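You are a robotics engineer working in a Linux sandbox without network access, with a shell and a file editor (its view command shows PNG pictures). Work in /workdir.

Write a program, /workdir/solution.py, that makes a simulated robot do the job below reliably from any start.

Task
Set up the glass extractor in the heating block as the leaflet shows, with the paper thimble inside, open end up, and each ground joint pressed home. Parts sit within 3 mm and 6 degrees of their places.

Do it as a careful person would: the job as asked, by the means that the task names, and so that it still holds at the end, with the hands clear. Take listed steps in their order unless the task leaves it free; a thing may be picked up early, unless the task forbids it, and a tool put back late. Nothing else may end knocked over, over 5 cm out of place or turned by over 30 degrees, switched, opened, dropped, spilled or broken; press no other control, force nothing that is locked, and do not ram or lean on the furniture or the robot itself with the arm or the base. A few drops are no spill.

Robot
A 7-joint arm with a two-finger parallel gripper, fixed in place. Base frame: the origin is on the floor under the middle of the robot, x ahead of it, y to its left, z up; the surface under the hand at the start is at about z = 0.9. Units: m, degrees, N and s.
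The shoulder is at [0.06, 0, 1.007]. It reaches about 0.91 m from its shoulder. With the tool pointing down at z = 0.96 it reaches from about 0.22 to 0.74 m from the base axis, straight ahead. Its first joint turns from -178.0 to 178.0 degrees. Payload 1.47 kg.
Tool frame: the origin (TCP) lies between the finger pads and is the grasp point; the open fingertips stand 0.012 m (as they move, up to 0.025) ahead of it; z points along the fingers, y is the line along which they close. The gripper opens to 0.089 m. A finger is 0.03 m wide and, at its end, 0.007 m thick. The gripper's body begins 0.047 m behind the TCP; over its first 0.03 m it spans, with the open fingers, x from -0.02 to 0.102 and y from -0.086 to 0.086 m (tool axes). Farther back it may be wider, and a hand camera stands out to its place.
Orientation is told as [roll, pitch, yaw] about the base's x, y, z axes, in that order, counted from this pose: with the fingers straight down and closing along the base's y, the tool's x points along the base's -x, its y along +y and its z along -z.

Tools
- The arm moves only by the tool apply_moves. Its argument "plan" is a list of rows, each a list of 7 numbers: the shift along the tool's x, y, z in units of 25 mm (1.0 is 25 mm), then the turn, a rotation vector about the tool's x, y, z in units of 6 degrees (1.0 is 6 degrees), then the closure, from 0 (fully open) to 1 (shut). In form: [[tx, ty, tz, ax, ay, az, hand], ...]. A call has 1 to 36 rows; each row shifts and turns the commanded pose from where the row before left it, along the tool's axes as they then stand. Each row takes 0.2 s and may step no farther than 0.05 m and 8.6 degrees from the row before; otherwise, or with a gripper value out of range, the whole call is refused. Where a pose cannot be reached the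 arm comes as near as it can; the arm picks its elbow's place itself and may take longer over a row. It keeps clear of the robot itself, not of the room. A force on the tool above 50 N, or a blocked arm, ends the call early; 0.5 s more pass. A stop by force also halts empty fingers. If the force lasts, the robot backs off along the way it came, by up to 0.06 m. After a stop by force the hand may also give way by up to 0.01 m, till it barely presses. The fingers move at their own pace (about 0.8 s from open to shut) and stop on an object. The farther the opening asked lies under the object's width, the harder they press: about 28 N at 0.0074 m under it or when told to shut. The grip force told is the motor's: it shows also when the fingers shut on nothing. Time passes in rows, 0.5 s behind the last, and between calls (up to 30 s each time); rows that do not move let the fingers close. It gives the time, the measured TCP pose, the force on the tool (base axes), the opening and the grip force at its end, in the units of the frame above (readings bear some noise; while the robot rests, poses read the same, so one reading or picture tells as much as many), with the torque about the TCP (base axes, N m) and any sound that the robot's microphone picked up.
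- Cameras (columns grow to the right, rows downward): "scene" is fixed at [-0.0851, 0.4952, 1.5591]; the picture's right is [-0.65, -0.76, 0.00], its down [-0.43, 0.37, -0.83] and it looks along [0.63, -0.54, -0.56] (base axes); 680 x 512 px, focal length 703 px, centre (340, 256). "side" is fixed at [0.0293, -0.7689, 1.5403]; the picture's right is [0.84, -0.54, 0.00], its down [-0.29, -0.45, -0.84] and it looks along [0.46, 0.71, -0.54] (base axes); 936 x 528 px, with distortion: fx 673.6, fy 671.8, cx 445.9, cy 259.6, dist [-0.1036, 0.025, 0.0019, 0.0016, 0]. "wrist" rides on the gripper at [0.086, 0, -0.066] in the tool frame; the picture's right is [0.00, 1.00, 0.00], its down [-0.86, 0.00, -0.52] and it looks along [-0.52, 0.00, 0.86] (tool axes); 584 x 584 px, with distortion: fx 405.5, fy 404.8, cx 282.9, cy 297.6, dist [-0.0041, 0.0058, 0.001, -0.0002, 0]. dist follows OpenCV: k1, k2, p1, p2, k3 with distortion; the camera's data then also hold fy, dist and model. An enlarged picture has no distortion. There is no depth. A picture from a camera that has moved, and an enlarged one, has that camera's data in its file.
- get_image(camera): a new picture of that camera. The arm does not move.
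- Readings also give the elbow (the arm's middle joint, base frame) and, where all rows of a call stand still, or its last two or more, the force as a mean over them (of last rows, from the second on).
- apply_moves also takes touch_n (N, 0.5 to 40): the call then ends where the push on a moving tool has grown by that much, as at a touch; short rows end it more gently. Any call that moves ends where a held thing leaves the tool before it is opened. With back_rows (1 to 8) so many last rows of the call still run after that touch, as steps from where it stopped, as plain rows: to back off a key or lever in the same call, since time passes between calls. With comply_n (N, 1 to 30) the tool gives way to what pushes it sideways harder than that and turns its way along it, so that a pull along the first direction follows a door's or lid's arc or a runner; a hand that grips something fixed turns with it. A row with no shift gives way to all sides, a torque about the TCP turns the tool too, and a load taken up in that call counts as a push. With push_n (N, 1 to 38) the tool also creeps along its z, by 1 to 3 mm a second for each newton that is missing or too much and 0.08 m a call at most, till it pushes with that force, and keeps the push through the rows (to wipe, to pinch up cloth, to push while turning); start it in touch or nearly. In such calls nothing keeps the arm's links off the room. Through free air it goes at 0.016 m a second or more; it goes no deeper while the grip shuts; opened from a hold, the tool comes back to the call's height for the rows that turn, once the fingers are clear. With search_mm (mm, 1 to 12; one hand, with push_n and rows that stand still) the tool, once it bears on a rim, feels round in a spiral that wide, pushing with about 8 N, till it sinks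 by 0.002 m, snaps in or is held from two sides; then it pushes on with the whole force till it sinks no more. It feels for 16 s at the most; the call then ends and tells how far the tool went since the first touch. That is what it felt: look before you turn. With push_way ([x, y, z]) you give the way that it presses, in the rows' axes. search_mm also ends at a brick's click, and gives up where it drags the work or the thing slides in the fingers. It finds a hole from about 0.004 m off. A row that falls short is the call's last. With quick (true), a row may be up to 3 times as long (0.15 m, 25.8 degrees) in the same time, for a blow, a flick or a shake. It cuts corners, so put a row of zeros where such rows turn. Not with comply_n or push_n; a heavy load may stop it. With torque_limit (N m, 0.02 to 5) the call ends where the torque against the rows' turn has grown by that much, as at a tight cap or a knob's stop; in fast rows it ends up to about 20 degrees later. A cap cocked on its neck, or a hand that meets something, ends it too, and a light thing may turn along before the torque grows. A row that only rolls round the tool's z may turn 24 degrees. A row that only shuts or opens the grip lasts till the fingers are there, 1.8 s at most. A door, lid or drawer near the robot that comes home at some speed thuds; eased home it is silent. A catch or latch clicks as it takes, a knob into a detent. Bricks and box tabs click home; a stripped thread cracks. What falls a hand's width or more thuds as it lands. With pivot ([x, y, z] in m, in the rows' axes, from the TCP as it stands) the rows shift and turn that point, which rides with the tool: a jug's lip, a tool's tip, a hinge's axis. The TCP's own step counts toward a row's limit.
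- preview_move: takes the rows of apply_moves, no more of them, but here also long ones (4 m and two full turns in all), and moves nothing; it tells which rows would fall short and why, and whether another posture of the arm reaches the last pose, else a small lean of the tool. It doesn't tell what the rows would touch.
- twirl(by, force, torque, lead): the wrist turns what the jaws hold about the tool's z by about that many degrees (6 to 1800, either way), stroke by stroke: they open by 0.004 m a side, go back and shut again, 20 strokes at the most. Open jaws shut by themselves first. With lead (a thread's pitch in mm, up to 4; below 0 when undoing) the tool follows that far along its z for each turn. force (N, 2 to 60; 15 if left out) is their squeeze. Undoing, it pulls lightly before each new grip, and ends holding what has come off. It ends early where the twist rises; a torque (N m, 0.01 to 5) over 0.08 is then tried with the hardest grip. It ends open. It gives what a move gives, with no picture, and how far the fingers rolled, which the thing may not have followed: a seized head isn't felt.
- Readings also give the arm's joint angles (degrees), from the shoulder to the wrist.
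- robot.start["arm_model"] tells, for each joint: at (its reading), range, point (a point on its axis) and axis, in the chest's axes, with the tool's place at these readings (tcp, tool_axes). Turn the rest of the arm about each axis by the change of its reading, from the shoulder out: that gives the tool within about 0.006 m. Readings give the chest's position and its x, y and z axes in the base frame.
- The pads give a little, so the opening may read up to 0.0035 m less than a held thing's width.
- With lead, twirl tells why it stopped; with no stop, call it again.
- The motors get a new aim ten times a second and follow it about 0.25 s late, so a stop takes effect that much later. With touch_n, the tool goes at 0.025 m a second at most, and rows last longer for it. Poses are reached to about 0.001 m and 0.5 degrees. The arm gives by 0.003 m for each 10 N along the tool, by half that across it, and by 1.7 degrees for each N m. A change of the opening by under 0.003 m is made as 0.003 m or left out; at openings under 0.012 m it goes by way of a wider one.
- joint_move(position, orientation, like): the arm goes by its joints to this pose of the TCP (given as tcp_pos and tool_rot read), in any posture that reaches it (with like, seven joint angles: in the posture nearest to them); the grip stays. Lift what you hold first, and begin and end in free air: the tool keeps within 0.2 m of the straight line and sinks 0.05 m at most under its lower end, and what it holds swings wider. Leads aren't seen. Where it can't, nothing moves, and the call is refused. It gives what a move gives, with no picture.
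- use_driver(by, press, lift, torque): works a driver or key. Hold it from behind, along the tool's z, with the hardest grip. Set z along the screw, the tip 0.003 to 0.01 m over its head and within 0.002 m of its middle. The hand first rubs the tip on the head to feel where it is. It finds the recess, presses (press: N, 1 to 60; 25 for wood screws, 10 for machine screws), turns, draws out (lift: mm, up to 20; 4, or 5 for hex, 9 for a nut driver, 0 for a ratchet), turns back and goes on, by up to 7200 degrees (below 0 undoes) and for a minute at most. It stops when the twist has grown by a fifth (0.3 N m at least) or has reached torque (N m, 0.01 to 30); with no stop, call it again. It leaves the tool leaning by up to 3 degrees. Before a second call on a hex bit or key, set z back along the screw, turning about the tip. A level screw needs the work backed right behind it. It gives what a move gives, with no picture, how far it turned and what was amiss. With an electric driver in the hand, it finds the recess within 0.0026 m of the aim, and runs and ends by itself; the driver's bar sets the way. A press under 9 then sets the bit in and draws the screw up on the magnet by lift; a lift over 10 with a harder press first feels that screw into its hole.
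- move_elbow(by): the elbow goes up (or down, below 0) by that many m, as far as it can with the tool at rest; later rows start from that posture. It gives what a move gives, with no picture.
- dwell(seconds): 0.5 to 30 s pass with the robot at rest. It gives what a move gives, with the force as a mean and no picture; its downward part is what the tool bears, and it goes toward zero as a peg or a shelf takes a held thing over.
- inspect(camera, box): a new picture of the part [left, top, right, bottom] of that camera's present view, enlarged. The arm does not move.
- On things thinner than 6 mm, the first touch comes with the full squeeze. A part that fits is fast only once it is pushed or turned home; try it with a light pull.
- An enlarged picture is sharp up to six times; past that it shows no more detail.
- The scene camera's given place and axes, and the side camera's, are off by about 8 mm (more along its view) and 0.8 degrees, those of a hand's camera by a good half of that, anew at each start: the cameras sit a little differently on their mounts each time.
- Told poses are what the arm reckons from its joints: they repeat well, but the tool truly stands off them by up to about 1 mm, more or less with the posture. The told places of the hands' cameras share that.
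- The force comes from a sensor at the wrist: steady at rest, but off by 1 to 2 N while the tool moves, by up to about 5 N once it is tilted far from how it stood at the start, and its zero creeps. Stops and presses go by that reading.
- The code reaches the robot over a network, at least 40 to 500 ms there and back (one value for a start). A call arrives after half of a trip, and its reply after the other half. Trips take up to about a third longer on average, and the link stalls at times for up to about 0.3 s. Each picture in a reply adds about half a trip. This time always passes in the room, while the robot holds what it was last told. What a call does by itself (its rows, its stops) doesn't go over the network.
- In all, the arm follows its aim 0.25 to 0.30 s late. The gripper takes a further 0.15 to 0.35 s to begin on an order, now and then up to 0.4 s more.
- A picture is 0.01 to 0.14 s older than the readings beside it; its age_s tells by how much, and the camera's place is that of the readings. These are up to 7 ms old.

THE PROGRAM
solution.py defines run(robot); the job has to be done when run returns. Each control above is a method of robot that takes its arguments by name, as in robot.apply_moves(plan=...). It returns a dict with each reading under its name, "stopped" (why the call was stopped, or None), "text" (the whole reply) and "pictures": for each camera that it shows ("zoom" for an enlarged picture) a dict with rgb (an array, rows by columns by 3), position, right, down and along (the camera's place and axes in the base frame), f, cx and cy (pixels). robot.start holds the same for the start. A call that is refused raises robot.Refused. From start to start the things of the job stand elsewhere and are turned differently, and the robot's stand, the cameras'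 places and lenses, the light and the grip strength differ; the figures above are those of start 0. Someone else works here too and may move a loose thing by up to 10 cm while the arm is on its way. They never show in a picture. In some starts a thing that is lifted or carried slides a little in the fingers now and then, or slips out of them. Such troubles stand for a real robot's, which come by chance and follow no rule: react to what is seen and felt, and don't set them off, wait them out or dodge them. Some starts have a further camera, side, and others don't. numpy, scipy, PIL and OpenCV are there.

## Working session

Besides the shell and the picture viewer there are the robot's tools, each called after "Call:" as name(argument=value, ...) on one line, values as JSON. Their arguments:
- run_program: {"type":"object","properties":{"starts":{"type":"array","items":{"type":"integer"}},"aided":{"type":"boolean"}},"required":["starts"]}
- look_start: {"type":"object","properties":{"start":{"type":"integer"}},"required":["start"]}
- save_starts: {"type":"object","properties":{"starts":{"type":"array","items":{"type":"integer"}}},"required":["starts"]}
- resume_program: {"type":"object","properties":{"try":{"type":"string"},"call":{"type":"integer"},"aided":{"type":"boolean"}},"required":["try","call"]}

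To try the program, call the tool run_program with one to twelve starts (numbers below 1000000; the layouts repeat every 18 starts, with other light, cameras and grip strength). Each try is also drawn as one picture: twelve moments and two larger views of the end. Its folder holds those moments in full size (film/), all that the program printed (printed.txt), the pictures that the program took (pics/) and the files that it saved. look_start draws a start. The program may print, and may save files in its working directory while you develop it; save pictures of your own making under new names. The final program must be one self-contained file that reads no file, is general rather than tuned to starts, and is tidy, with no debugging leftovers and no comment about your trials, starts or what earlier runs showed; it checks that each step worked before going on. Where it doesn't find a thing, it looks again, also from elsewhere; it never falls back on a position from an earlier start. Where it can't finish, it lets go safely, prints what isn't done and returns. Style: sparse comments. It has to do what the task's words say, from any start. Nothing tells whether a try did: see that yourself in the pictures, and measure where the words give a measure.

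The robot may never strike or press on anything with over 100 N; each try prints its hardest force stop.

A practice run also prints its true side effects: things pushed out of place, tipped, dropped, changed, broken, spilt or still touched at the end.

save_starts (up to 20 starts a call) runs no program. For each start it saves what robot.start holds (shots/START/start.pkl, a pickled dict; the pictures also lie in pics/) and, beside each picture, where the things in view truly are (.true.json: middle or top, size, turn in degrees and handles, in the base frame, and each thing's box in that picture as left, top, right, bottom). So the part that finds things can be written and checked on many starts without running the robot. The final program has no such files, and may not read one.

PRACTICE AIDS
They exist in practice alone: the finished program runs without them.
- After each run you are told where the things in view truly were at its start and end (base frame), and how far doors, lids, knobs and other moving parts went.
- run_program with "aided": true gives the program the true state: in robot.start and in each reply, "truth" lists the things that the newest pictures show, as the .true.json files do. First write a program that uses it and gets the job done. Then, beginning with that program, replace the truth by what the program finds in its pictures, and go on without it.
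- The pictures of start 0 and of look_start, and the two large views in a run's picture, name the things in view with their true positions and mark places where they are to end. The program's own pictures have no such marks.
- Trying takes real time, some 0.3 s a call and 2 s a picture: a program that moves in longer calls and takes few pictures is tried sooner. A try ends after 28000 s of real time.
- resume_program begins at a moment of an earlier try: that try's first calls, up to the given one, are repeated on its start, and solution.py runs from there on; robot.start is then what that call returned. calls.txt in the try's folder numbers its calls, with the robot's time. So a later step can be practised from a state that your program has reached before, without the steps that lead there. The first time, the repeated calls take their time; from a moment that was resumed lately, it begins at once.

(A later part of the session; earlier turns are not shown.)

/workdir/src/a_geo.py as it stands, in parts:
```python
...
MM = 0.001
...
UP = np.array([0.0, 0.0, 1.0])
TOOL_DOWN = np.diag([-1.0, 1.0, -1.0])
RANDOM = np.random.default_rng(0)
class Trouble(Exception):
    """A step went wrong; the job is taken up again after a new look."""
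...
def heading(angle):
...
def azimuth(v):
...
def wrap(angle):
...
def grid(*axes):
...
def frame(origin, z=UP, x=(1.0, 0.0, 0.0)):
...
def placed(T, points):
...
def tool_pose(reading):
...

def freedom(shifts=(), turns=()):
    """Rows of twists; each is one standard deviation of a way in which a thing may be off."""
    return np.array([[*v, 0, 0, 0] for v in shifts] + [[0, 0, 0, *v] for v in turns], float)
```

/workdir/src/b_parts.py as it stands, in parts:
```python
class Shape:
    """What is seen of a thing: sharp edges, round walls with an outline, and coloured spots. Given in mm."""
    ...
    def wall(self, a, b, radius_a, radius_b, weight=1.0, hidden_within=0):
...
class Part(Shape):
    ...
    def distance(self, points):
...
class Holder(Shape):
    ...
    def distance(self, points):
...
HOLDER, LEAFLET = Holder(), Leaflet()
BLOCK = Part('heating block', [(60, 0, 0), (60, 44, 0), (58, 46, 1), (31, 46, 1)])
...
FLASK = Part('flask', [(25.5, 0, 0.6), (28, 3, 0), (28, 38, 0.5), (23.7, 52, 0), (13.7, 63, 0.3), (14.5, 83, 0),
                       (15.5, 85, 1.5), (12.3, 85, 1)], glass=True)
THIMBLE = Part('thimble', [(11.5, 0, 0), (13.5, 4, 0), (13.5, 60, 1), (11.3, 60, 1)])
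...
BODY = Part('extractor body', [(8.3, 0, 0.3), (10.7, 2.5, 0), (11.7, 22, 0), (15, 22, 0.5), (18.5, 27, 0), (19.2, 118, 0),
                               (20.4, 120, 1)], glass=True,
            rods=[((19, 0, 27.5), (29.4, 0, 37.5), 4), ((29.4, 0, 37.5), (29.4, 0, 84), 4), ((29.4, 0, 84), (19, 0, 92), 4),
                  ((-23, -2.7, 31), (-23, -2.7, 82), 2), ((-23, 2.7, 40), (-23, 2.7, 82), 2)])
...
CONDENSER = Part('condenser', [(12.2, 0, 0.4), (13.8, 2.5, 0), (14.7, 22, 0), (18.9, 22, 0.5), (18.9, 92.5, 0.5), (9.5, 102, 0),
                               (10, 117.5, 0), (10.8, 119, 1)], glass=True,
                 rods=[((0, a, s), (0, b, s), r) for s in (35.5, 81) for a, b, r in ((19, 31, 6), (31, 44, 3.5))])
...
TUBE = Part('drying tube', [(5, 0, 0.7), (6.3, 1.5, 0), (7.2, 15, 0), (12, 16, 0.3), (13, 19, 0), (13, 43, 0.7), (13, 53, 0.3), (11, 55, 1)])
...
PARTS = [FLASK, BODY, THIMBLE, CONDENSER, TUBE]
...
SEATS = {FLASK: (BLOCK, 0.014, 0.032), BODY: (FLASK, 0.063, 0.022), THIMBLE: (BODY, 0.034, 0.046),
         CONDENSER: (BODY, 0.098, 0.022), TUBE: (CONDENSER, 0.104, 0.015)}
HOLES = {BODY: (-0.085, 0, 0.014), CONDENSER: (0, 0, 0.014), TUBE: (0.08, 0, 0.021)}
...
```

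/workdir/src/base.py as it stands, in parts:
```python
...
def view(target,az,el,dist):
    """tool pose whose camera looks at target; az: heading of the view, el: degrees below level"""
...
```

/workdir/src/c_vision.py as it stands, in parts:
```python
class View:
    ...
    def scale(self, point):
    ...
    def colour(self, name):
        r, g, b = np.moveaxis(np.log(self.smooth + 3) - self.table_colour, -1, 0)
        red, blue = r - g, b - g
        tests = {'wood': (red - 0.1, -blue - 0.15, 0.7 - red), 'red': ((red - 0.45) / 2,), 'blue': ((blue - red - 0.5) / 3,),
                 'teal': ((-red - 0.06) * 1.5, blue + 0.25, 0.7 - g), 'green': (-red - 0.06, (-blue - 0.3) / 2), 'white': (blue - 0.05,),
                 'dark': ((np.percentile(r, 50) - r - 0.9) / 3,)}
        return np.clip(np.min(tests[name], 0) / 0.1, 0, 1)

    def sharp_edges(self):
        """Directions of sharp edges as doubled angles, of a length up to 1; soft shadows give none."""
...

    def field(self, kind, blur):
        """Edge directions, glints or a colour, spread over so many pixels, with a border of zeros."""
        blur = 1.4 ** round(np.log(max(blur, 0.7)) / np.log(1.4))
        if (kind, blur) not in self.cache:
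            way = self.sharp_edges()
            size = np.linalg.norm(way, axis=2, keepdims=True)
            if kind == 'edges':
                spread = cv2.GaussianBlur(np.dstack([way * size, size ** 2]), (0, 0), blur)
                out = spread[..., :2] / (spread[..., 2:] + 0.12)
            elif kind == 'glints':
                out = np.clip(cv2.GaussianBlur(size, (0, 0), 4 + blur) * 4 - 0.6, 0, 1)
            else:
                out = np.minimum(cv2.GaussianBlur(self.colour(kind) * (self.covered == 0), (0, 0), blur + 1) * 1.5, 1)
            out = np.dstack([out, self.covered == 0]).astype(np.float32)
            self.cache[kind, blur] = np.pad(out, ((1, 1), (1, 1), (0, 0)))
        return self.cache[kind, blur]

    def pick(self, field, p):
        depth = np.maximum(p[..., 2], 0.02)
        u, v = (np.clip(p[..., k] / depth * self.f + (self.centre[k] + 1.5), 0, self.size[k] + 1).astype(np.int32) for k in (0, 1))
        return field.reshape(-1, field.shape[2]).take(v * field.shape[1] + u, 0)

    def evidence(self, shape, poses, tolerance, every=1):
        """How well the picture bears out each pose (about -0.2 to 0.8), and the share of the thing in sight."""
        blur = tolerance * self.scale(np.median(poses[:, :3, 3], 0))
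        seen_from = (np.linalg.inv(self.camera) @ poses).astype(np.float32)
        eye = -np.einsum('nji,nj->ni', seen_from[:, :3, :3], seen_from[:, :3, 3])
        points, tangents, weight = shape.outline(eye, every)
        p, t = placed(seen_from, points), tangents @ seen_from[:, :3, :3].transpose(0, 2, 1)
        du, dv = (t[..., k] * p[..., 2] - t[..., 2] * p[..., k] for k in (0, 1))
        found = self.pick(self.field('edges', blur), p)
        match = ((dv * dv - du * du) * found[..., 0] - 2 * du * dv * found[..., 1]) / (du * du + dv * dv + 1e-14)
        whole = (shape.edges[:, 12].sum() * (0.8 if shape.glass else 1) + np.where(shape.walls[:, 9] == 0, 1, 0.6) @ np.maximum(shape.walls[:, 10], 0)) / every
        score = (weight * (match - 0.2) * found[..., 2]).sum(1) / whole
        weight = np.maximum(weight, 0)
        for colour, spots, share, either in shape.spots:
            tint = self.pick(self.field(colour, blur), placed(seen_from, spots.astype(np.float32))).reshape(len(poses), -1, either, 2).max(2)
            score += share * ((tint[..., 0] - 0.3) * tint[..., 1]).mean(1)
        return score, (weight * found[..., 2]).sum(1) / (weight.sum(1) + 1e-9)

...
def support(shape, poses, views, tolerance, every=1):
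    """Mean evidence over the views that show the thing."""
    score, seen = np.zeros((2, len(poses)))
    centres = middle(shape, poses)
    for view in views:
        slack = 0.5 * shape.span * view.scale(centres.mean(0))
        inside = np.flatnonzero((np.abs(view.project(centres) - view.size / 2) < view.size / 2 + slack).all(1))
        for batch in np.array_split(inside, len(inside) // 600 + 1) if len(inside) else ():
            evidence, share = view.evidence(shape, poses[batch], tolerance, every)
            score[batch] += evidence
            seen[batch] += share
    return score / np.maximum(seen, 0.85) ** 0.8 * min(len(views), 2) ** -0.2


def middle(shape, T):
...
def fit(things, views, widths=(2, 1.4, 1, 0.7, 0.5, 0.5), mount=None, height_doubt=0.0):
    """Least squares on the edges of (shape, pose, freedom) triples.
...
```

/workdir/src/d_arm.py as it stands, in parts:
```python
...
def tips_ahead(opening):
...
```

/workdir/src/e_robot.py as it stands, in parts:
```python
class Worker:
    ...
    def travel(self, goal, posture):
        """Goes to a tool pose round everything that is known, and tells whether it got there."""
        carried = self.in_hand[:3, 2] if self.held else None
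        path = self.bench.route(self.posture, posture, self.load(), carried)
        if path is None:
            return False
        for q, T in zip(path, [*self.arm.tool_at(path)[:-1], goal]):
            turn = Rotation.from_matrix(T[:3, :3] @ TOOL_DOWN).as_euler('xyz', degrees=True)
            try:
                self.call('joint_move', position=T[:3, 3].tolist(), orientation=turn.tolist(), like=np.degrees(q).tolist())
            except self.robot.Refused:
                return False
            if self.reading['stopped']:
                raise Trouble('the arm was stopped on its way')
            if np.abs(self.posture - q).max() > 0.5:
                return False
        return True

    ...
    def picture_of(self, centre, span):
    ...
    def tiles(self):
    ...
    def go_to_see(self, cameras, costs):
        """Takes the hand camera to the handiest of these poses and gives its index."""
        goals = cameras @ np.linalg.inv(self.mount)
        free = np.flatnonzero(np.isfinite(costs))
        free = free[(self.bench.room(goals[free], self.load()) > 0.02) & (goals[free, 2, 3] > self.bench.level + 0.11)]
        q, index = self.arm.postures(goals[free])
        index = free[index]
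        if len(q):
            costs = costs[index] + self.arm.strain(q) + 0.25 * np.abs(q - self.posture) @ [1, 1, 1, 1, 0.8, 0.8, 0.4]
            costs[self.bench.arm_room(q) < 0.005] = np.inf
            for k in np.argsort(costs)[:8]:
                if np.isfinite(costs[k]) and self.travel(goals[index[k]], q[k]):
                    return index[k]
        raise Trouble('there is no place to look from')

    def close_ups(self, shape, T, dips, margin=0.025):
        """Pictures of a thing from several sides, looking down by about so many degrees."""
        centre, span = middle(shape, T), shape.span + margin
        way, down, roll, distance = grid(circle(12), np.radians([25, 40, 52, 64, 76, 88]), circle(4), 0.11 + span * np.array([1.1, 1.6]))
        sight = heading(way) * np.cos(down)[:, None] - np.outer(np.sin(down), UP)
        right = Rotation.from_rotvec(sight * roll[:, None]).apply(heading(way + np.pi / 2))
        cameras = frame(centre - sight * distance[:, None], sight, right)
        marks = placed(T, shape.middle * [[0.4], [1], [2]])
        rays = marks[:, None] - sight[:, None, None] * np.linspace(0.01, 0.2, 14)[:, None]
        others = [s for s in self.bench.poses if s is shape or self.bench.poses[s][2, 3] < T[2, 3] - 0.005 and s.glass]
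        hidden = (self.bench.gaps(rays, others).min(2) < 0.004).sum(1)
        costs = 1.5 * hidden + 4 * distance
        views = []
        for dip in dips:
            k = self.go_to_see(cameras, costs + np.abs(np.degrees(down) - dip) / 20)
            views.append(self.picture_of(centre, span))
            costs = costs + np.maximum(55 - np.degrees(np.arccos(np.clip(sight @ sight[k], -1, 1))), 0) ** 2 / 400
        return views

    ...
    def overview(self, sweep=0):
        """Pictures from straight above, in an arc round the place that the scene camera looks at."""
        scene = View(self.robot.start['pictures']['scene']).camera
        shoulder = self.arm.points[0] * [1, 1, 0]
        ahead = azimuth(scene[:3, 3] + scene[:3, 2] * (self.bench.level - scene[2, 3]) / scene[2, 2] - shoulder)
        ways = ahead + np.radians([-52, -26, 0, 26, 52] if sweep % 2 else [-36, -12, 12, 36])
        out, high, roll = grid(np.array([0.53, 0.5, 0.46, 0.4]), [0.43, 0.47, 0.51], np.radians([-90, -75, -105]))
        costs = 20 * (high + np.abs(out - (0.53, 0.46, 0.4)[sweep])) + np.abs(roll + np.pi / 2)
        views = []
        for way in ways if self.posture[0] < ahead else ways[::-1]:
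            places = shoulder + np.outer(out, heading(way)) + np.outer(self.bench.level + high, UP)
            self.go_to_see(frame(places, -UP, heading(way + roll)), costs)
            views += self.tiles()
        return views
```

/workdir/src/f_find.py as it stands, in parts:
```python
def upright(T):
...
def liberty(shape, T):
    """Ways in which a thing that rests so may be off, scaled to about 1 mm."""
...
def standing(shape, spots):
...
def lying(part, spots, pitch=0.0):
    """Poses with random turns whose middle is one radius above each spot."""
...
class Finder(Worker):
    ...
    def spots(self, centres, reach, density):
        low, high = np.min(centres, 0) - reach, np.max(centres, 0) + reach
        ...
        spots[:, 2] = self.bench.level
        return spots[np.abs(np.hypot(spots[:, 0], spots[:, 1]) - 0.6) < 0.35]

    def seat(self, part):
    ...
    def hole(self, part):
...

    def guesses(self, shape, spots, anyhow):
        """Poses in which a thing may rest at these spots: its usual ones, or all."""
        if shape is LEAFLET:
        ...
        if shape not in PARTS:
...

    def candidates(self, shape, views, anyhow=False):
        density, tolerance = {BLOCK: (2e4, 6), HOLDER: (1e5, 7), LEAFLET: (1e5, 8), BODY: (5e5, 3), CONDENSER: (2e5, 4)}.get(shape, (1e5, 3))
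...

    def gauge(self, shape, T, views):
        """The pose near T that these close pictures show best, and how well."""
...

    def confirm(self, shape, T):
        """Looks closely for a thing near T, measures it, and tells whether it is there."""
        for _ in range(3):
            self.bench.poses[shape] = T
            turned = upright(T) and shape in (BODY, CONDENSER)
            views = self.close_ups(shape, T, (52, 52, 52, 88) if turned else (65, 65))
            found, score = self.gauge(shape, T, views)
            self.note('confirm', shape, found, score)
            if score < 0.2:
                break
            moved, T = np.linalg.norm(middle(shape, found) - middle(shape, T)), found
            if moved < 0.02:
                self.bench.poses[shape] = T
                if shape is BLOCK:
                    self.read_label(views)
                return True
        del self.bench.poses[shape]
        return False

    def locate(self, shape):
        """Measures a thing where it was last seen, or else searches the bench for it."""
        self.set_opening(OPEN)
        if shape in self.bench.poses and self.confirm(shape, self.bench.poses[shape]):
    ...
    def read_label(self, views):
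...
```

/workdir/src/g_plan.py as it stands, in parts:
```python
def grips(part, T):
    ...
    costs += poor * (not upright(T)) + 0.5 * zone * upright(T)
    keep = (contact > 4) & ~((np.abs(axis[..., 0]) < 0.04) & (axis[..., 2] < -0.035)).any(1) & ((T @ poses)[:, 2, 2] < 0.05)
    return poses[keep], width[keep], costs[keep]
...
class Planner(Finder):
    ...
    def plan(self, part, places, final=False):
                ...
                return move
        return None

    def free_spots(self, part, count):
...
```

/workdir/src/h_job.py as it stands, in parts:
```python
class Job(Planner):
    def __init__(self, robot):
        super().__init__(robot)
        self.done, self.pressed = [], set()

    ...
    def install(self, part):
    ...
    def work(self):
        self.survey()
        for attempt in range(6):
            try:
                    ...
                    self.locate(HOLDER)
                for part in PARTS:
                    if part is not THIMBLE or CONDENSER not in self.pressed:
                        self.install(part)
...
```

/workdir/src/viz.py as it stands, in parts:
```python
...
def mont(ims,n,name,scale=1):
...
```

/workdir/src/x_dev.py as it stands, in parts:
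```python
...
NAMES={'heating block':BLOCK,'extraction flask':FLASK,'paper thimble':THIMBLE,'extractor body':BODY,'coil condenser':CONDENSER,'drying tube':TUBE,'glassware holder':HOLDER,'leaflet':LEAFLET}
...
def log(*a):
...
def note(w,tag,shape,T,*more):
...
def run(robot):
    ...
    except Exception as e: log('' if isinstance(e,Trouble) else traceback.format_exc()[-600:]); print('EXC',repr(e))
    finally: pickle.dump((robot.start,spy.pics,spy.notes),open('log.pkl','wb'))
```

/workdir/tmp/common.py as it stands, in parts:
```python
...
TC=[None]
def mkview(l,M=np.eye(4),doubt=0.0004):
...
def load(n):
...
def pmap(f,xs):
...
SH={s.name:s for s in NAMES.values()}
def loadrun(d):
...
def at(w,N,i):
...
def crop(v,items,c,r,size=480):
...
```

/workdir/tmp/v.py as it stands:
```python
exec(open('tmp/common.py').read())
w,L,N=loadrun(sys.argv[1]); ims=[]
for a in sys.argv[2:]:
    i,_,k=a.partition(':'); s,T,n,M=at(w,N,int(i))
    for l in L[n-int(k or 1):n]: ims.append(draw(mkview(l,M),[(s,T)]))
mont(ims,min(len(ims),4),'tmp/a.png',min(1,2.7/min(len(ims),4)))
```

```bash
cd /workdir; python3 sm.py 020
```

```text
== 020_start0 23 mv body a90^ s112 w41 c4.0 |  #142 jm like off 1 [-24. 17. 0. 63. -0. 100. -22.] [-23.6, 16.8, 0.1, 63.7, 0.1, 99.1, -22.0] the held thing left the tool; the commanded pose is now the measured one stopped: the held thing left the tool; the commanded | 30 trouble block the extractor body slipped out of the fingers | 34 confirm body e[-92. -53.1 35.3] dyaw 65.7 tilt 90.7/89 -0.01 | 35 cand 6 0.49 | 37 mv body a90v s6 w23 c6.0 tight | 40 lower body -2.78 | 43 mv body a75v s117 w41 c2.9 | 58 confirm thimble e[2. 2.1 -0.2] 0.19 | 59 cand 17 0.12 | 60 confirm thimble e[0.3 0.6 -0.2] 0.19 | 61 cand 427 0.07 | 62 cand 539 0.07 | 63 cand 338 0.06 |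 64 cand 0 0.44 | 65 confirm thimble e[0.6 2.9 -0.2] 0.09 | 66 cand 375 0.32 | 67 confirm thimble e[-80.2 377.6 -137.4] tilt 100.6/0 0.09 | 68 cand 445 0.32 | 69 confirm thimble e[79.9 450.4 -127.3] tilt 99.5/0 -0.03 | 70 cand 276 0.31 | 71 confirm thimble e[-124.3 276.6 -123.6] tilt 103.1/0 0.13 | 72 cand 349 0.14 | 73 trouble block there is no place to look from | 76 confirm flask e[0.4 1.2 0.3] 0.07 | 77 cand 573 0.03 | 78 cand 368 0.03 | 79 cand 324 0.03 | 80 cand 284 0.03 | 81 cand 316 0.30 | 82 confirm flask e[-317.8 -115.4 -31.] tilt 103.0/0 0.06 | 83 cand 401 0.28 |  #495 jm like off 26 [41. 1. 0. 105. 4. 70. -50.] [15.4, 1.6, 26.1, 1
== 020_start2  #61 jm like off 25 [-24. 1. 8. 76. -0. 104. 156.] [-47.6, 2.0, 32.9, 75.9, -1.2, 104.5, 157.0] None | 23 mv body a75^ s117 w41 c3.2 | 38 confirm thimble e[-2.3 -1.9 0.4] 0.00 | 39 cand 1 0.32 | 40 confirm thimble e[-2.5 -1.8 0.4] 0.04 | 41 cand 444 0.06 | 42 cand 706 0.06 | 43 cand 339 0.05 | 44 cand 0 0.35 | 45 confirm thimble e[-2.4 -1.8 0.4] 0.03 | 46 cand 298 0.32 | 47 confirm thimble e[136.7 306.8 -128.1] tilt 91.7/0 0.07 | 48 cand 305 0.30 | 49 confirm thimble e[-98.5 298.1 -126.7] tilt 105.8/0 0.06 | 50 cand 246 0.30 | 51 confirm thimble e[206.2 259.1 -121.5] tilt 112.7/0 0.02 | 52 cand 1 0.13 | 53 confirm thimble e[-1.9 -1.3 0.4] 0.00 | 54 cand 381 0.12 | 55 confirm thimble e[-389.3 -324.3 -126.8] tilt 93.1/0 0.03 | 56 cand 677 0.10 | 57 cand 684 0.08 | 58 cand 508 0.32 | 59 confirm thimble e[-95.6 498.6 -134.2] tilt 93.9/0 0.09 | 60 cand 440 0.32 | 61 confirm thimble e[-96.4 459.8 -130.1] tilt 87.1/0 -0.03 | 62 cand 420 0.31 | 63 confirm thimble e[-32.8 448.8 -125.7] tilt 78.7/0 0.05 | 64 cand 668 0.30 | 65 confirm thimble e[-34.5 -676.8 -128.2] tilt 95.3/0 0.12 | 66 cand 5 0.32 | 67 confirm thimble e[-2.5 -1.6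 0.4] 0.01 | 68 cand 569 0.06 | 69 cand 547 0.06 | 70 cand 409 0.05 | 71 cand 363 0.30 | 72 confirm thimble e[3.000e-01 3.647e+02 -1.279e+02] tilt 107.4/0 0.10 | 
== 020_start3 23 mv body a135^ s-7 w23 c11.8 tight | 29 mv body a60v s121 w41 c2.5 | 38 confirm body e[-1.3 0.1 -0.8] dyaw -3.0 0.44 | 44 confirm thimble e[-0.3 -0. -0.8] 0.04 | 45 cand 6 0.21 | 46 confirm thimble e[-1. -1.9 -0.8] 0.13 | 47 cand 189 0.14 | 48 confirm thimble e[-221.9 -154.7 -129.] tilt 88.1/0 0.12 | 49 cand 632 0.11 | 50 confirm thimble e[-612.1 -360.8 -127.5] tilt 76.6/0 0.05 | 51 cand 410 0.07 | 52 cand 534 0.37 | 53 trouble block there is no place to look from | 56 confirm flask e[-0.6 -0. -0.3] 0.06 | 57 cand 547 0.05 | 58 cand 663 0.05 | 59 cand 633 0.05 | 60 cand 511 0.04 | 61 cand 219 0.38 | 62 confirm flask e[-191.1 212.2 -25.7] tilt 102.8/0 0.02 | 63 cand 294 0.37 | 64 confirm flask e[-103.8 298.9 -24.9] tilt 103.6/0 0.06 | 65 cand 393 0.31 | 66 confirm flask e[179.9 405.6 -37.6] tilt 95.4/0 0.06 | 67 cand 234 0.30 | 68 confirm flask e[-158.1 226. -24.1] tilt 69.1/0 0.03 | 69 cand 605 0.05 | 70 cand 609 0.04 | 71 cand 518 0.04 | 72 cand 656 0.04
== 020_start6 23 mv body a60v s20 w23 c7.3 | 25 trouble block the fingers missed the extractor body | 30 mv body a45^ s124 w41 c6.0 |  REFUSED joint_move it found no way there; nothing moved | 45 confirm thimble e[-0.4 -1.8 -0.] 0.13 | 46 cand 2 0.18 | 47 confirm thimble e[-0.3 0.5 -0.] 0.25 | 49 mv cond a90^ s118 w22 c5.3
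```

```bash
cd /workdir; tail -3 runs/020_start3/printed.txt | cut -c1-300; tail -2 runs/020_start3/calls.txt | cut -c1-200; ls runs/020_start3; du -sh runs/020_start*; free -g | head -2; df -h . | tail -1; sed -n '/^23 t/,/^26 t/p' runs/020_start6/log.txt; sed -n '/^28 t/,/^32 t/p' runs/020_start0/log.txt | cut -c1-200; python3 tmp/v.py 020_start2 38:2 40:2
```

```text
369 551.6 s inspect
370 552.0 s inspect
calls.txt
film
film.png
log.txt
pics
printed.txt
solution.py
300M	runs/020_start0
353M	runs/020_start2
92M	runs/020_start3
78M	runs/020_start6
               total        used        free      shared  buff/cache   available
Mem:               3           0           3           0           0           3
/dev/vda        252G  4.4G   77G   6% /
23 t180 p46 move body  a60v s20 w23 c7.3 to [ 0.564 -0.07   0.92 ]
24 t188 p47 hover body e[ 0.7 -0.6 -0.2] dyaw 0.6 tilt 89.4/89 0.35
   #110 z 0.9424 F [0.7, -1.4, 1.8] M [0.07, 0.01, -0.05] w 0.0324 26.10
25 t196 p47 trouble block  the fingers missed the extractor body
26 t209 p49 confirm block e[ 0.2  0.2 -0. ] dyaw 0.5 tilt 0.0/0 0.68
28 t243 p54 move body  a0v s120 w41 c1.5 to [ 0.532 -0.064  0.977]
29 t254 p55 hover body e[ 1.   1.1 -0.2] dyaw -2.3 tilt 0.0/0 0.51
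   #140 z 1.0348 F [0.7, 0.2, 0.0] M [-0.03, 0.1, -0.01] w 0.0391 27.80
   #142 jm like off 1 [-24.  17.   0.  63.  -0. 100. -22.] [-23.6, 16.8, 0.1, 63.7, 0.1, 99.1, -22.0] the held thing left the tool; the commanded pose is now the measured one stopped: the held thing l
30 t264 p55 trouble block  the extractor body slipped out of the fingers
31 t282 p57 confirm block e[ 0.8  0.5 -0.2] dyaw 0.0 tilt 0.0/0 0.62
32 t311 p63 confirm holder e[ 0.6  1.  -0.2] dyaw 0.1 tilt 0.0/0 1.05
```

View /workdir/tmp/a.png

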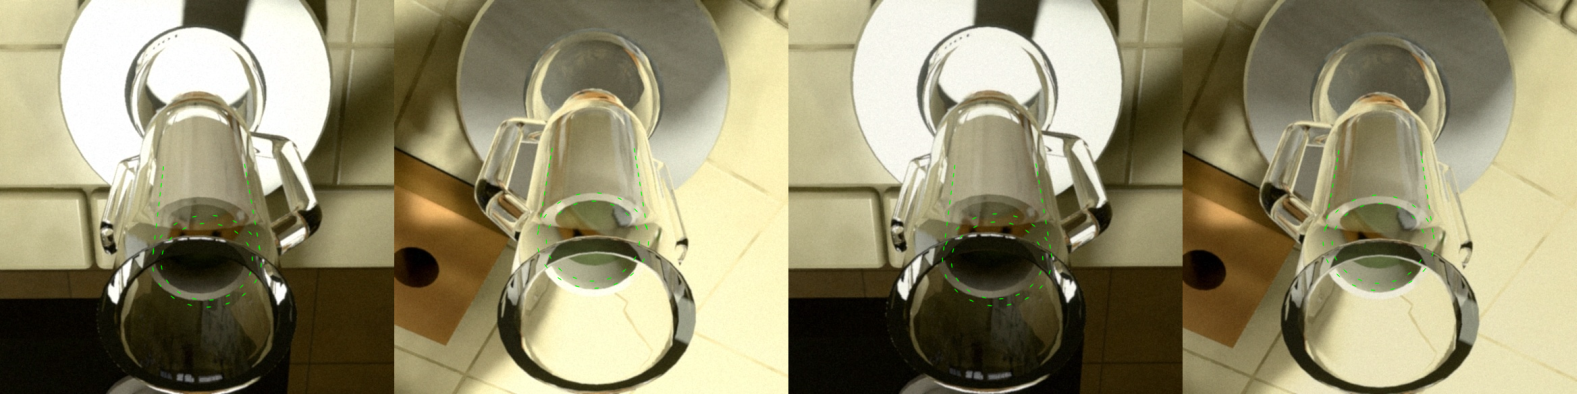

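```bash
cd /workdir; rm -rf runs/020_start0/pics runs/020_start2/pics; python3 - <<'EOF'
def sub(f,a,b):
    s=open(f).read(); assert a in s,(f,a); open(f,'w').write(s.replace(a,b))
s=open('src/c_vision.py').read()
a=s.index("    def field(self"); b=s.index("    def pick(self")
s=s[:a]+'''    def field(self, kind, blur):
        """Edge directions, glints or a colour, spread over so many pixels, with a border of zeros."""
        blur = 1.4 ** round(np.log(max(blur, 0.7)) / np.log(1.4))
        if self.cache.get(kind, [None])[0] != blur:
            way = self.sharp_edges()
            size = np.hypot(way[..., :1], way[..., 1:])
            if kind == 'edges':
                spread = cv2.GaussianBlur(np.dstack([way * size, size ** 2]), (0, 0), blur)
                out = spread[..., :2] / (spread[..., 2:] + 0.12)
            elif kind == 'glints':
                out = np.clip(cv2.GaussianBlur(size, (0, 0), 4 + blur) * 4 - 0.6, 0, 1)
            else:
                out = np.minimum(cv2.GaussianBlur(self.colour(kind) * (self.covered == 0), (0, 0), blur + 1) * 1.5, 1)
            self.cache[kind] = blur, np.pad(np.dstack([out, self.covered == 0]).astype(np.float32), ((1, 1), (1, 1), (0, 0)))
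        return self.cache[kind][1]

'''+s[b:]
s=s.replace('''    def evidence(self, shape, poses, tolerance, every=1):''','''    def evidence(self, shape, poses, blur, every=1):''')
s=s.replace("        blur = tolerance * self.scale(np.median(poses[:, :3, 3], 0))\n","")
s=s.replace("view.evidence(shape, poses[batch], tolerance, every)","view.evidence(shape, poses[batch], tolerance * view.scale(centres[inside].mean(0)), every)")
s=s.replace("np.log(self.smooth + 3) - self.table_colour, -1, 0)","np.log(self.smooth + 3) - np.float32(self.table_colour), -1, 0)")
open('src/c_vision.py','w').write(s)

s=open('src/f_find.py').read()
a=s.index("    def guesses(self"); b=s.index("    def candidates(")
s=s[:a]+'''    def resting(self, part, poses):
        """Those poses in which the part sinks into nothing and is borne on both sides of its middle."""
        gaps = self.bench.gaps(placed(poses, part.spine[:, :3]), PARTS) - part.spine[:, 3]
        borne = (np.maximum(gaps[:, :6].min(1), gaps[:, 5:].min(1)) < 0.008) | (poses[:, 2, 2] == 0) & (gaps.min(1) < 0.003)
        return poses[np.where(upright(poses), gaps[:, 5:].min(1) > -0.006, (gaps.min(1) > -0.008) & borne)]

    def guesses(self, shape, spots, anyhow):
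        """Poses in which a thing may rest at these spots: its usual ones, or all."""
        if shape is LEAFLET:
            return frame(spots, UP, heading(azimuth(spots) - np.pi / 2 + RANDOM.uniform(-0.8, 0.8, len(spots))))
        if shape not in PARTS:
            return standing(shape, spots)
        poses = [lying(shape, spots) if shape.rods else standing(shape, spots)]
        if anyhow:
            gaps = self.bench.gaps(spots + UP * 0.04, PARTS)
            near = np.repeat(spots[gaps < 0.035], 4, 0)
            leaning = lying(shape, near, RANDOM.uniform(-1.1, 1.1, len(near)))
            leaning[:, 2, 3] += np.abs(leaning[:, 2, 2]) * (shape.length / 2 - 0.4 * shape.radius) - RANDOM.uniform(0, 0.01, len(near))
            poses += [leaning, lying(shape, spots[gaps < 0.01] + UP * 2 * HOLDER.HALF[2]), standing(shape, spots[::8]) if shape.rods else lying(shape, spots)]
        poses = [self.resting(shape, batch) for kind in poses for batch in np.array_split(kind, len(kind) // 20000 + 1)]
        places = ([self.hole(shape)] if shape in HOLES else []) + ([self.seat(shape)] if SEATS[shape][0] in self.bench.poses else [])
        for T in places:
            if np.linalg.norm((spots - T[:3, 3])[:, :2], axis=1).min() < 0.02:
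                poses.append(standing(shape, T[:3, 3] + RANDOM.normal(size=(200, 3)) * [0.002, 0.002, 0]))
        return np.vstack(poses)

'''+s[b:]
a=s.index("    def confirm(self"); b=s.index("    def locate(")
s=s[:a]+'''    def confirm(self, shape, T):
        """Looks closely for a thing near T, measures it, and tells whether it is there."""
        for _ in range(3):
            self.bench.poses[shape] = T
            sunk = shape is THIMBLE and T[2, 3] > self.bench.level + 0.08
            views = self.close_ups(shape, T, [90] if sunk else [52, 52, 52, 88] if upright(T) and shape.rods else [65, 65])
            if not views:
                break
            found, score = self.gauge(shape, T, views)
            self.note('confirm', shape, found, score)
            if score < (0.2 if sunk else LEAST_SCORES.get(shape, 0.3)):
                break
            moved, T = np.linalg.norm(middle(shape, found) - middle(shape, T)), found
            if moved < 0.02:
                self.bench.poses[shape] = T
                if shape is BLOCK:
                    self.read_label(views)
                return True
        del self.bench.poses[shape]
        return False

'''+s[b:]
s="LEAST_SCORES = {FLASK: 0.2, BODY: 0.23, CONDENSER: 0.4, HOLDER: 0.5}\n\n\n"+s.lstrip()
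open('src/f_find.py','w').write(s)

s=open('src/e_robot.py').read()
s=s.replace("        raise Trouble('there is no place to look from')\n","        return None\n").replace("and gives its index.","and gives its index, or None.")
s=s.replace('''            views.append(self.picture_of(centre, span))
''','''            if k is None:
                break
            views.append(self.picture_of(centre, span))
''')
s=s.replace("costs + np.abs(np.degrees(down) - dip) / 20)","costs + np.abs(np.degrees(down) - dip) / (20 if dip < 90 else 4))")
s=s.replace('''            self.go_to_see(frame(places, -UP, heading(way + roll)), costs)
            views += self.tiles()
''','''            self.go_to_see(frame(places, -UP, heading(way + roll)), costs)
            views += self.tiles()
''')
s=s.replace('''            turn = Rotation.from_matrix(T[:3, :3] @ TOOL_DOWN).as_euler('xyz', degrees=True)
''','').replace("orientation=turn.tolist()","orientation=tool_angles(T)")
open('src/e_robot.py','w').write(s)
sub('src/a_geo.py','''def freedom(''','''def tool_angles(T):
    turn = T[:3, :3] @ TOOL_DOWN
    yaw = azimuth(turn[:, 0])
    rest = frame(0.0, UP, heading(yaw))[:3, :3].T @ turn
    return np.degrees([np.arctan2(-rest[1, 2], rest[1, 1]), np.arctan2(-rest[2, 0], rest[0, 0]), yaw]).tolist()


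def freedom(''')
sub('src/g_plan.py','''    keep = (contact > 4) &''','''    pad = np.c_[(*grid(np.linspace(-0.015, 0.015, 5), [0], np.linspace(-0.03, 0, 6)),)]
    pads = placed(poses, pad + np.c_[0 * width, width / 2, tips_ahead(width)][:, None])
    keep = (contact > 4) & (part.distance(pads).min(1) > -0.0008) &''')
s=open('src/h_job.py').read()
a=s.index("                for part in PARTS:\n                    if part is not THIMBLE"); b=s.index("                return\n            except")
s=s[:a]+'''                for part in PARTS[max(self.done - 1, 0):]:
                    self.install(part)
                    self.done = PARTS.index(part) + 1
'''+s[b:]
s=s.replace("self.done, self.pressed = [], set()","self.done, self.pressed = 0, set()")
s=s.replace("for attempt in range(6):","for attempt in range(4):")
open('src/h_job.py','w').write(s)
sub('src/x_dev.py',"    finally: pickle","    finally: import resource; log('peak MB %d cpu %d'%(resource.getrusage(0).ru_maxrss/1024,time.process_time())); pickle")
EOF
bash dev.sh; cat > tmp/t20.py <<'EOF'
exec(open('tmp/common.py').read())
import resource
Rr=Rotation.random(50).as_matrix(); print(max(np.abs(tool_pose(dict(tcp_pos=[0,0,0],tool_rot=tool_angles(frame(0.,r[:,2],r[:,0]))))[:3,:3]-r).max() for r in Rr))
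w,L,N=loadrun('020_start6'); s,T,n,M=at(w,N,7); vs=[mkview(l,M) for l in L[:16]]; del L
for s in (BODY,TUBE):
  for anyhow in (False,True):
    T=w.bench.poses[s]; t=time.time(); P,S=w.candidates(s,vs,anyhow); print(s.name,S,np.linalg.norm(middle(s,P)-middle(s,T),axis=1)*1000,'%.0fs'%(time.time()-t),resource.getrusage(0).ru_maxrss/1024)
EOF
python3 tmp/t20.py; python3 tmp/t15.py 3 6 10 14 15 17
```

```text
5.551115123125783e-16
 3 | extr lay a135^ w23 c10.4 tight st a75v w40 c2.7 F a15v w40 c1.6 | cond st a60v w37 c3.2 F a15^ w21 c2.0 7s
 6 | extr lay a105v w23 c8.0 tight st a75v w40 c2.6 F a0v w40 c1.5 | cond st a90^ w21 c5.2 F a0v w21 c1.8 7s
14 | extr st a60^ w40 c5.4 F a0v w40 c1.3 | cond lay a90v w29 c6.0 st a90v w21 c6.0 F a0v w21 c1.8 9s
10 | extr st a75^ w40 c6.4 tight F a0v w40 c1.3 | cond lay a90v w37 c3.3 st a75v w21 c5.5 F a15v w21 c2.1 11s
17 | extr st a75v w40 c3.5 F a15^ w40 c1.8 | cond lay a90v w37 c5.5 st a75v w21 c5.3 F a60v w21 c2.2 8s
15 | extr st a75^ w40 c5.5 tight F a0v w40 c1.3 | cond lay a90v w37 c3.8 st a60v w21 c5.5 F a0v w21 c1.9 13sTraceback (most recent call last):
  File "/workdir/tmp/t20.py", line 7, in <module>
    T=w.bench.poses[s]; t=time.time(); P,S=w.candidates(s,vs,anyhow); print(s.name,S,np.linalg.norm(middle(s,P)-middle(s,T),axis=1)*1000,'%.0fs'%(time.time()-t),resource.getrusage(0).ru_maxrss/1024)
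      ~~~~~~~~~~~~~^^^
KeyError: <__main__.Part object at 0x7fad785a7490>
```

```bash
cd /workdir; sed -i 's/at(w,N,7)/at(w,N,8)/' tmp/t20.py; python3 tmp/t20.py
cat > tmp/t21.py <<'EOF'
exec(open('tmp/common.py').read())
import glob
D=[]
for d in sorted(glob.glob('runs/0*')):
    if not os.path.exists(d+'/log.txt') or not os.path.exists(d+'/log.pkl'): continue
    w,L,N=loadrun(d[5:]); k=0
    for i,nt in enumerate(N):
        if nt[0]=='confirm' and SH[nt[1]].rods and upright(nt[2]) and k<5:
            s,T,n,M=at(w,N,i); t=[t for k_,t in L[n-1][3].items() if NAMES.get(k_) is s][0]
            if np.linalg.norm(middle(s,T)-t['centre'])<0.02 and n-N[i-1][3]==4: k+=1; D.append((d[5:],i,s.name,T,M,TC[0],[(l[0],l[1],l[2],None,*l[4:]) for l in L[n-4:n]],t))
    del L
pickle.dump(D,open('data/yaw.pkl','wb')); print(len(D),[d[2][:4] for d in D])
EOF
python3 tmp/t21.py
```

```text
8.881784197001252e-16
extractor body [0.35 0.33 0.32 0.31] [  1.22 928.81 732.3  829.38] 10s 566.83203125
extractor body [0.34 0.33 0.33 0.31] [303.39  11.56 730.82 831.34] 16s 651.23046875
drying tube [0.32 0.27 0.19 0.13] [  1.2  458.92 482.   206.78] 4s 651.23046875
drying tube [0.33 0.28 0.27 0.25] [  1.14 463.67 458.93 473.21] 6s 651.23046875
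15 ['extr', 'extr', 'extr', 'extr', 'cond', 'cond', 'extr', 'extr', 'extr', 'extr', 'extr', 'extr', 'extr', 'cond', 'cond']
```

```bash
cd /workdir; sed -i 's/return spots\[np.abs(np.hypot(spots\[:, 0\], spots\[:, 1\]) - 0.6) < 0.35\]/return spots[np.abs(np.hypot(spots[:, 0], spots[:, 1]) - 0.58) < 0.32]/' src/f_find.py
cat > tmp/t22.py <<'EOF'
exec(open('tmp/common.py').read())
D=pickle.load(open('data/yaw.pkl','rb'))
def arms(s,hid,step):
    A=Shape('arms',60); A.skin=s.skin
    for a,b,r in s.rods:
        a,b=a/MM,b/MM; k=max(1,round(6/step))
        for j in range(k): A.wall(a+(b-a)*j/k,a+(b-a)*(j+1)/k,r/MM,r/MM,1.0,hid)
    return A
def one(d):
    run,i,name,T,M,tc,L,t=d; TC[0]=tc; s=SH[name]; vs=[mkview(l,M) for l in L]
    f=fit([(s.bare,T,3*liberty(s.bare,T))],vs,(2,1.4,1,0.7,0.5,0.5)); T1=f.poses[0]
    dd=np.arange(-30,30.1,0.5); P=frame(T1[:3,3],T1[:3,2],heading(np.radians(t['yaw']+dd))); out='%s %3d %s old %4.1f'%(run[4:],i,name[:4],np.degrees(wrap(azimuth(T[:3,0])-np.radians(t['yaw']))))
    for hid in (20,0):
      A=arms(s,hid,3)
      for tol in (0.8,0.4):
        S=support(A,P,f.views,tol*MM); far=np.abs(dd-dd[S.argmax()])>4.5
        out+=' | %5.1f %.2f/%.2f'%(dd[S.argmax()],S.max(),S[far].max())
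    return out,[crop(v,[(A,P[60])],middle(s,T),0.07,380) for v in f.views]
r=pmap(one,D); print('\n'.join(a for a,b in r)); mont(r[4][1]+r[11][1],4,'tmp/a.png')
EOF
python3 tmp/t22.py
```

```text
start1  24 extr old -0.8 |   1.5 0.55/0.52 |   1.5 0.58/0.50 |   0.0 0.45/0.37 |   0.0 0.46/0.34
start1  29 extr old -0.4 |   1.5 0.31/0.25 |   0.5 0.30/0.21 |   0.0 0.47/0.37 |  -0.5 0.48/0.32
start1  26 extr old -0.4 |   2.0 0.54/0.51 |   2.0 0.55/0.50 |   0.0 0.47/0.37 |   0.0 0.48/0.34
start1  31 extr old -0.5 |  -0.5 0.35/0.26 |  -0.5 0.34/0.22 |  -0.5 0.47/0.36 |   0.0 0.48/0.33
start1  43 cond old 10.0 |   0.0 0.48/0.06 |   0.0 0.47/0.02 |   0.5 0.27/-0.03 |   0.0 0.28/-0.02
start1  48 cond old -1.1 |   0.0 0.40/0.01 |   0.0 0.45/0.00 |   0.0 0.29/-0.03 |   0.0 0.33/-0.07
start0  27 extr old -2.3 |   0.0 0.43/0.32 |   0.0 0.42/0.29 |  -0.5 0.15/0.07 |  -1.5 0.15/0.05
start0  47 extr old -1.3 | -20.0 0.24/0.23 |   0.0 0.23/0.21 |   0.0 0.22/0.14 |  -1.0 0.22/0.13
start0  52 extr old  0.9 |  -4.0 0.46/0.41 |  -4.0 0.45/0.39 |  -0.5 0.17/0.08 |  -0.5 0.18/0.07
start2  27 extr old -1.4 |   1.0 0.39/0.34 |   0.5 0.39/0.33 |   0.0 0.19/0.13 |   0.0 0.21/0.10
start2  32 extr old  0.5 |  -1.5 0.24/0.18 |  -0.5 0.23/0.18 |   1.0 0.38/0.29 |   1.0 0.38/0.25
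start6  34 extr old -0.0 |  -1.0 0.42/0.31 |  -1.5 0.44/0.36 |   1.0 0.42/0.36 |   0.0 0.42/0.33
start6  39 extr old -0.0 |   0.5 0.45/0.30 |   0.5 0.45/0.26 |   8.5 0.32/0.29 |   8.5 0.30/0.28
start6  54 cond old -0.0 |   0.5 0.57/0.06 |   0.5 0.57/-0.03 |   0.5 0.20/-0.04 |   0.5 0.19/-0.09
start6  59 cond old -0.8 |   0.5 0.52/0.22 |   0.5 0.48/0.10 |  -0.5 0.25/-0.01 |  -0.5 0.27/-0.05
```

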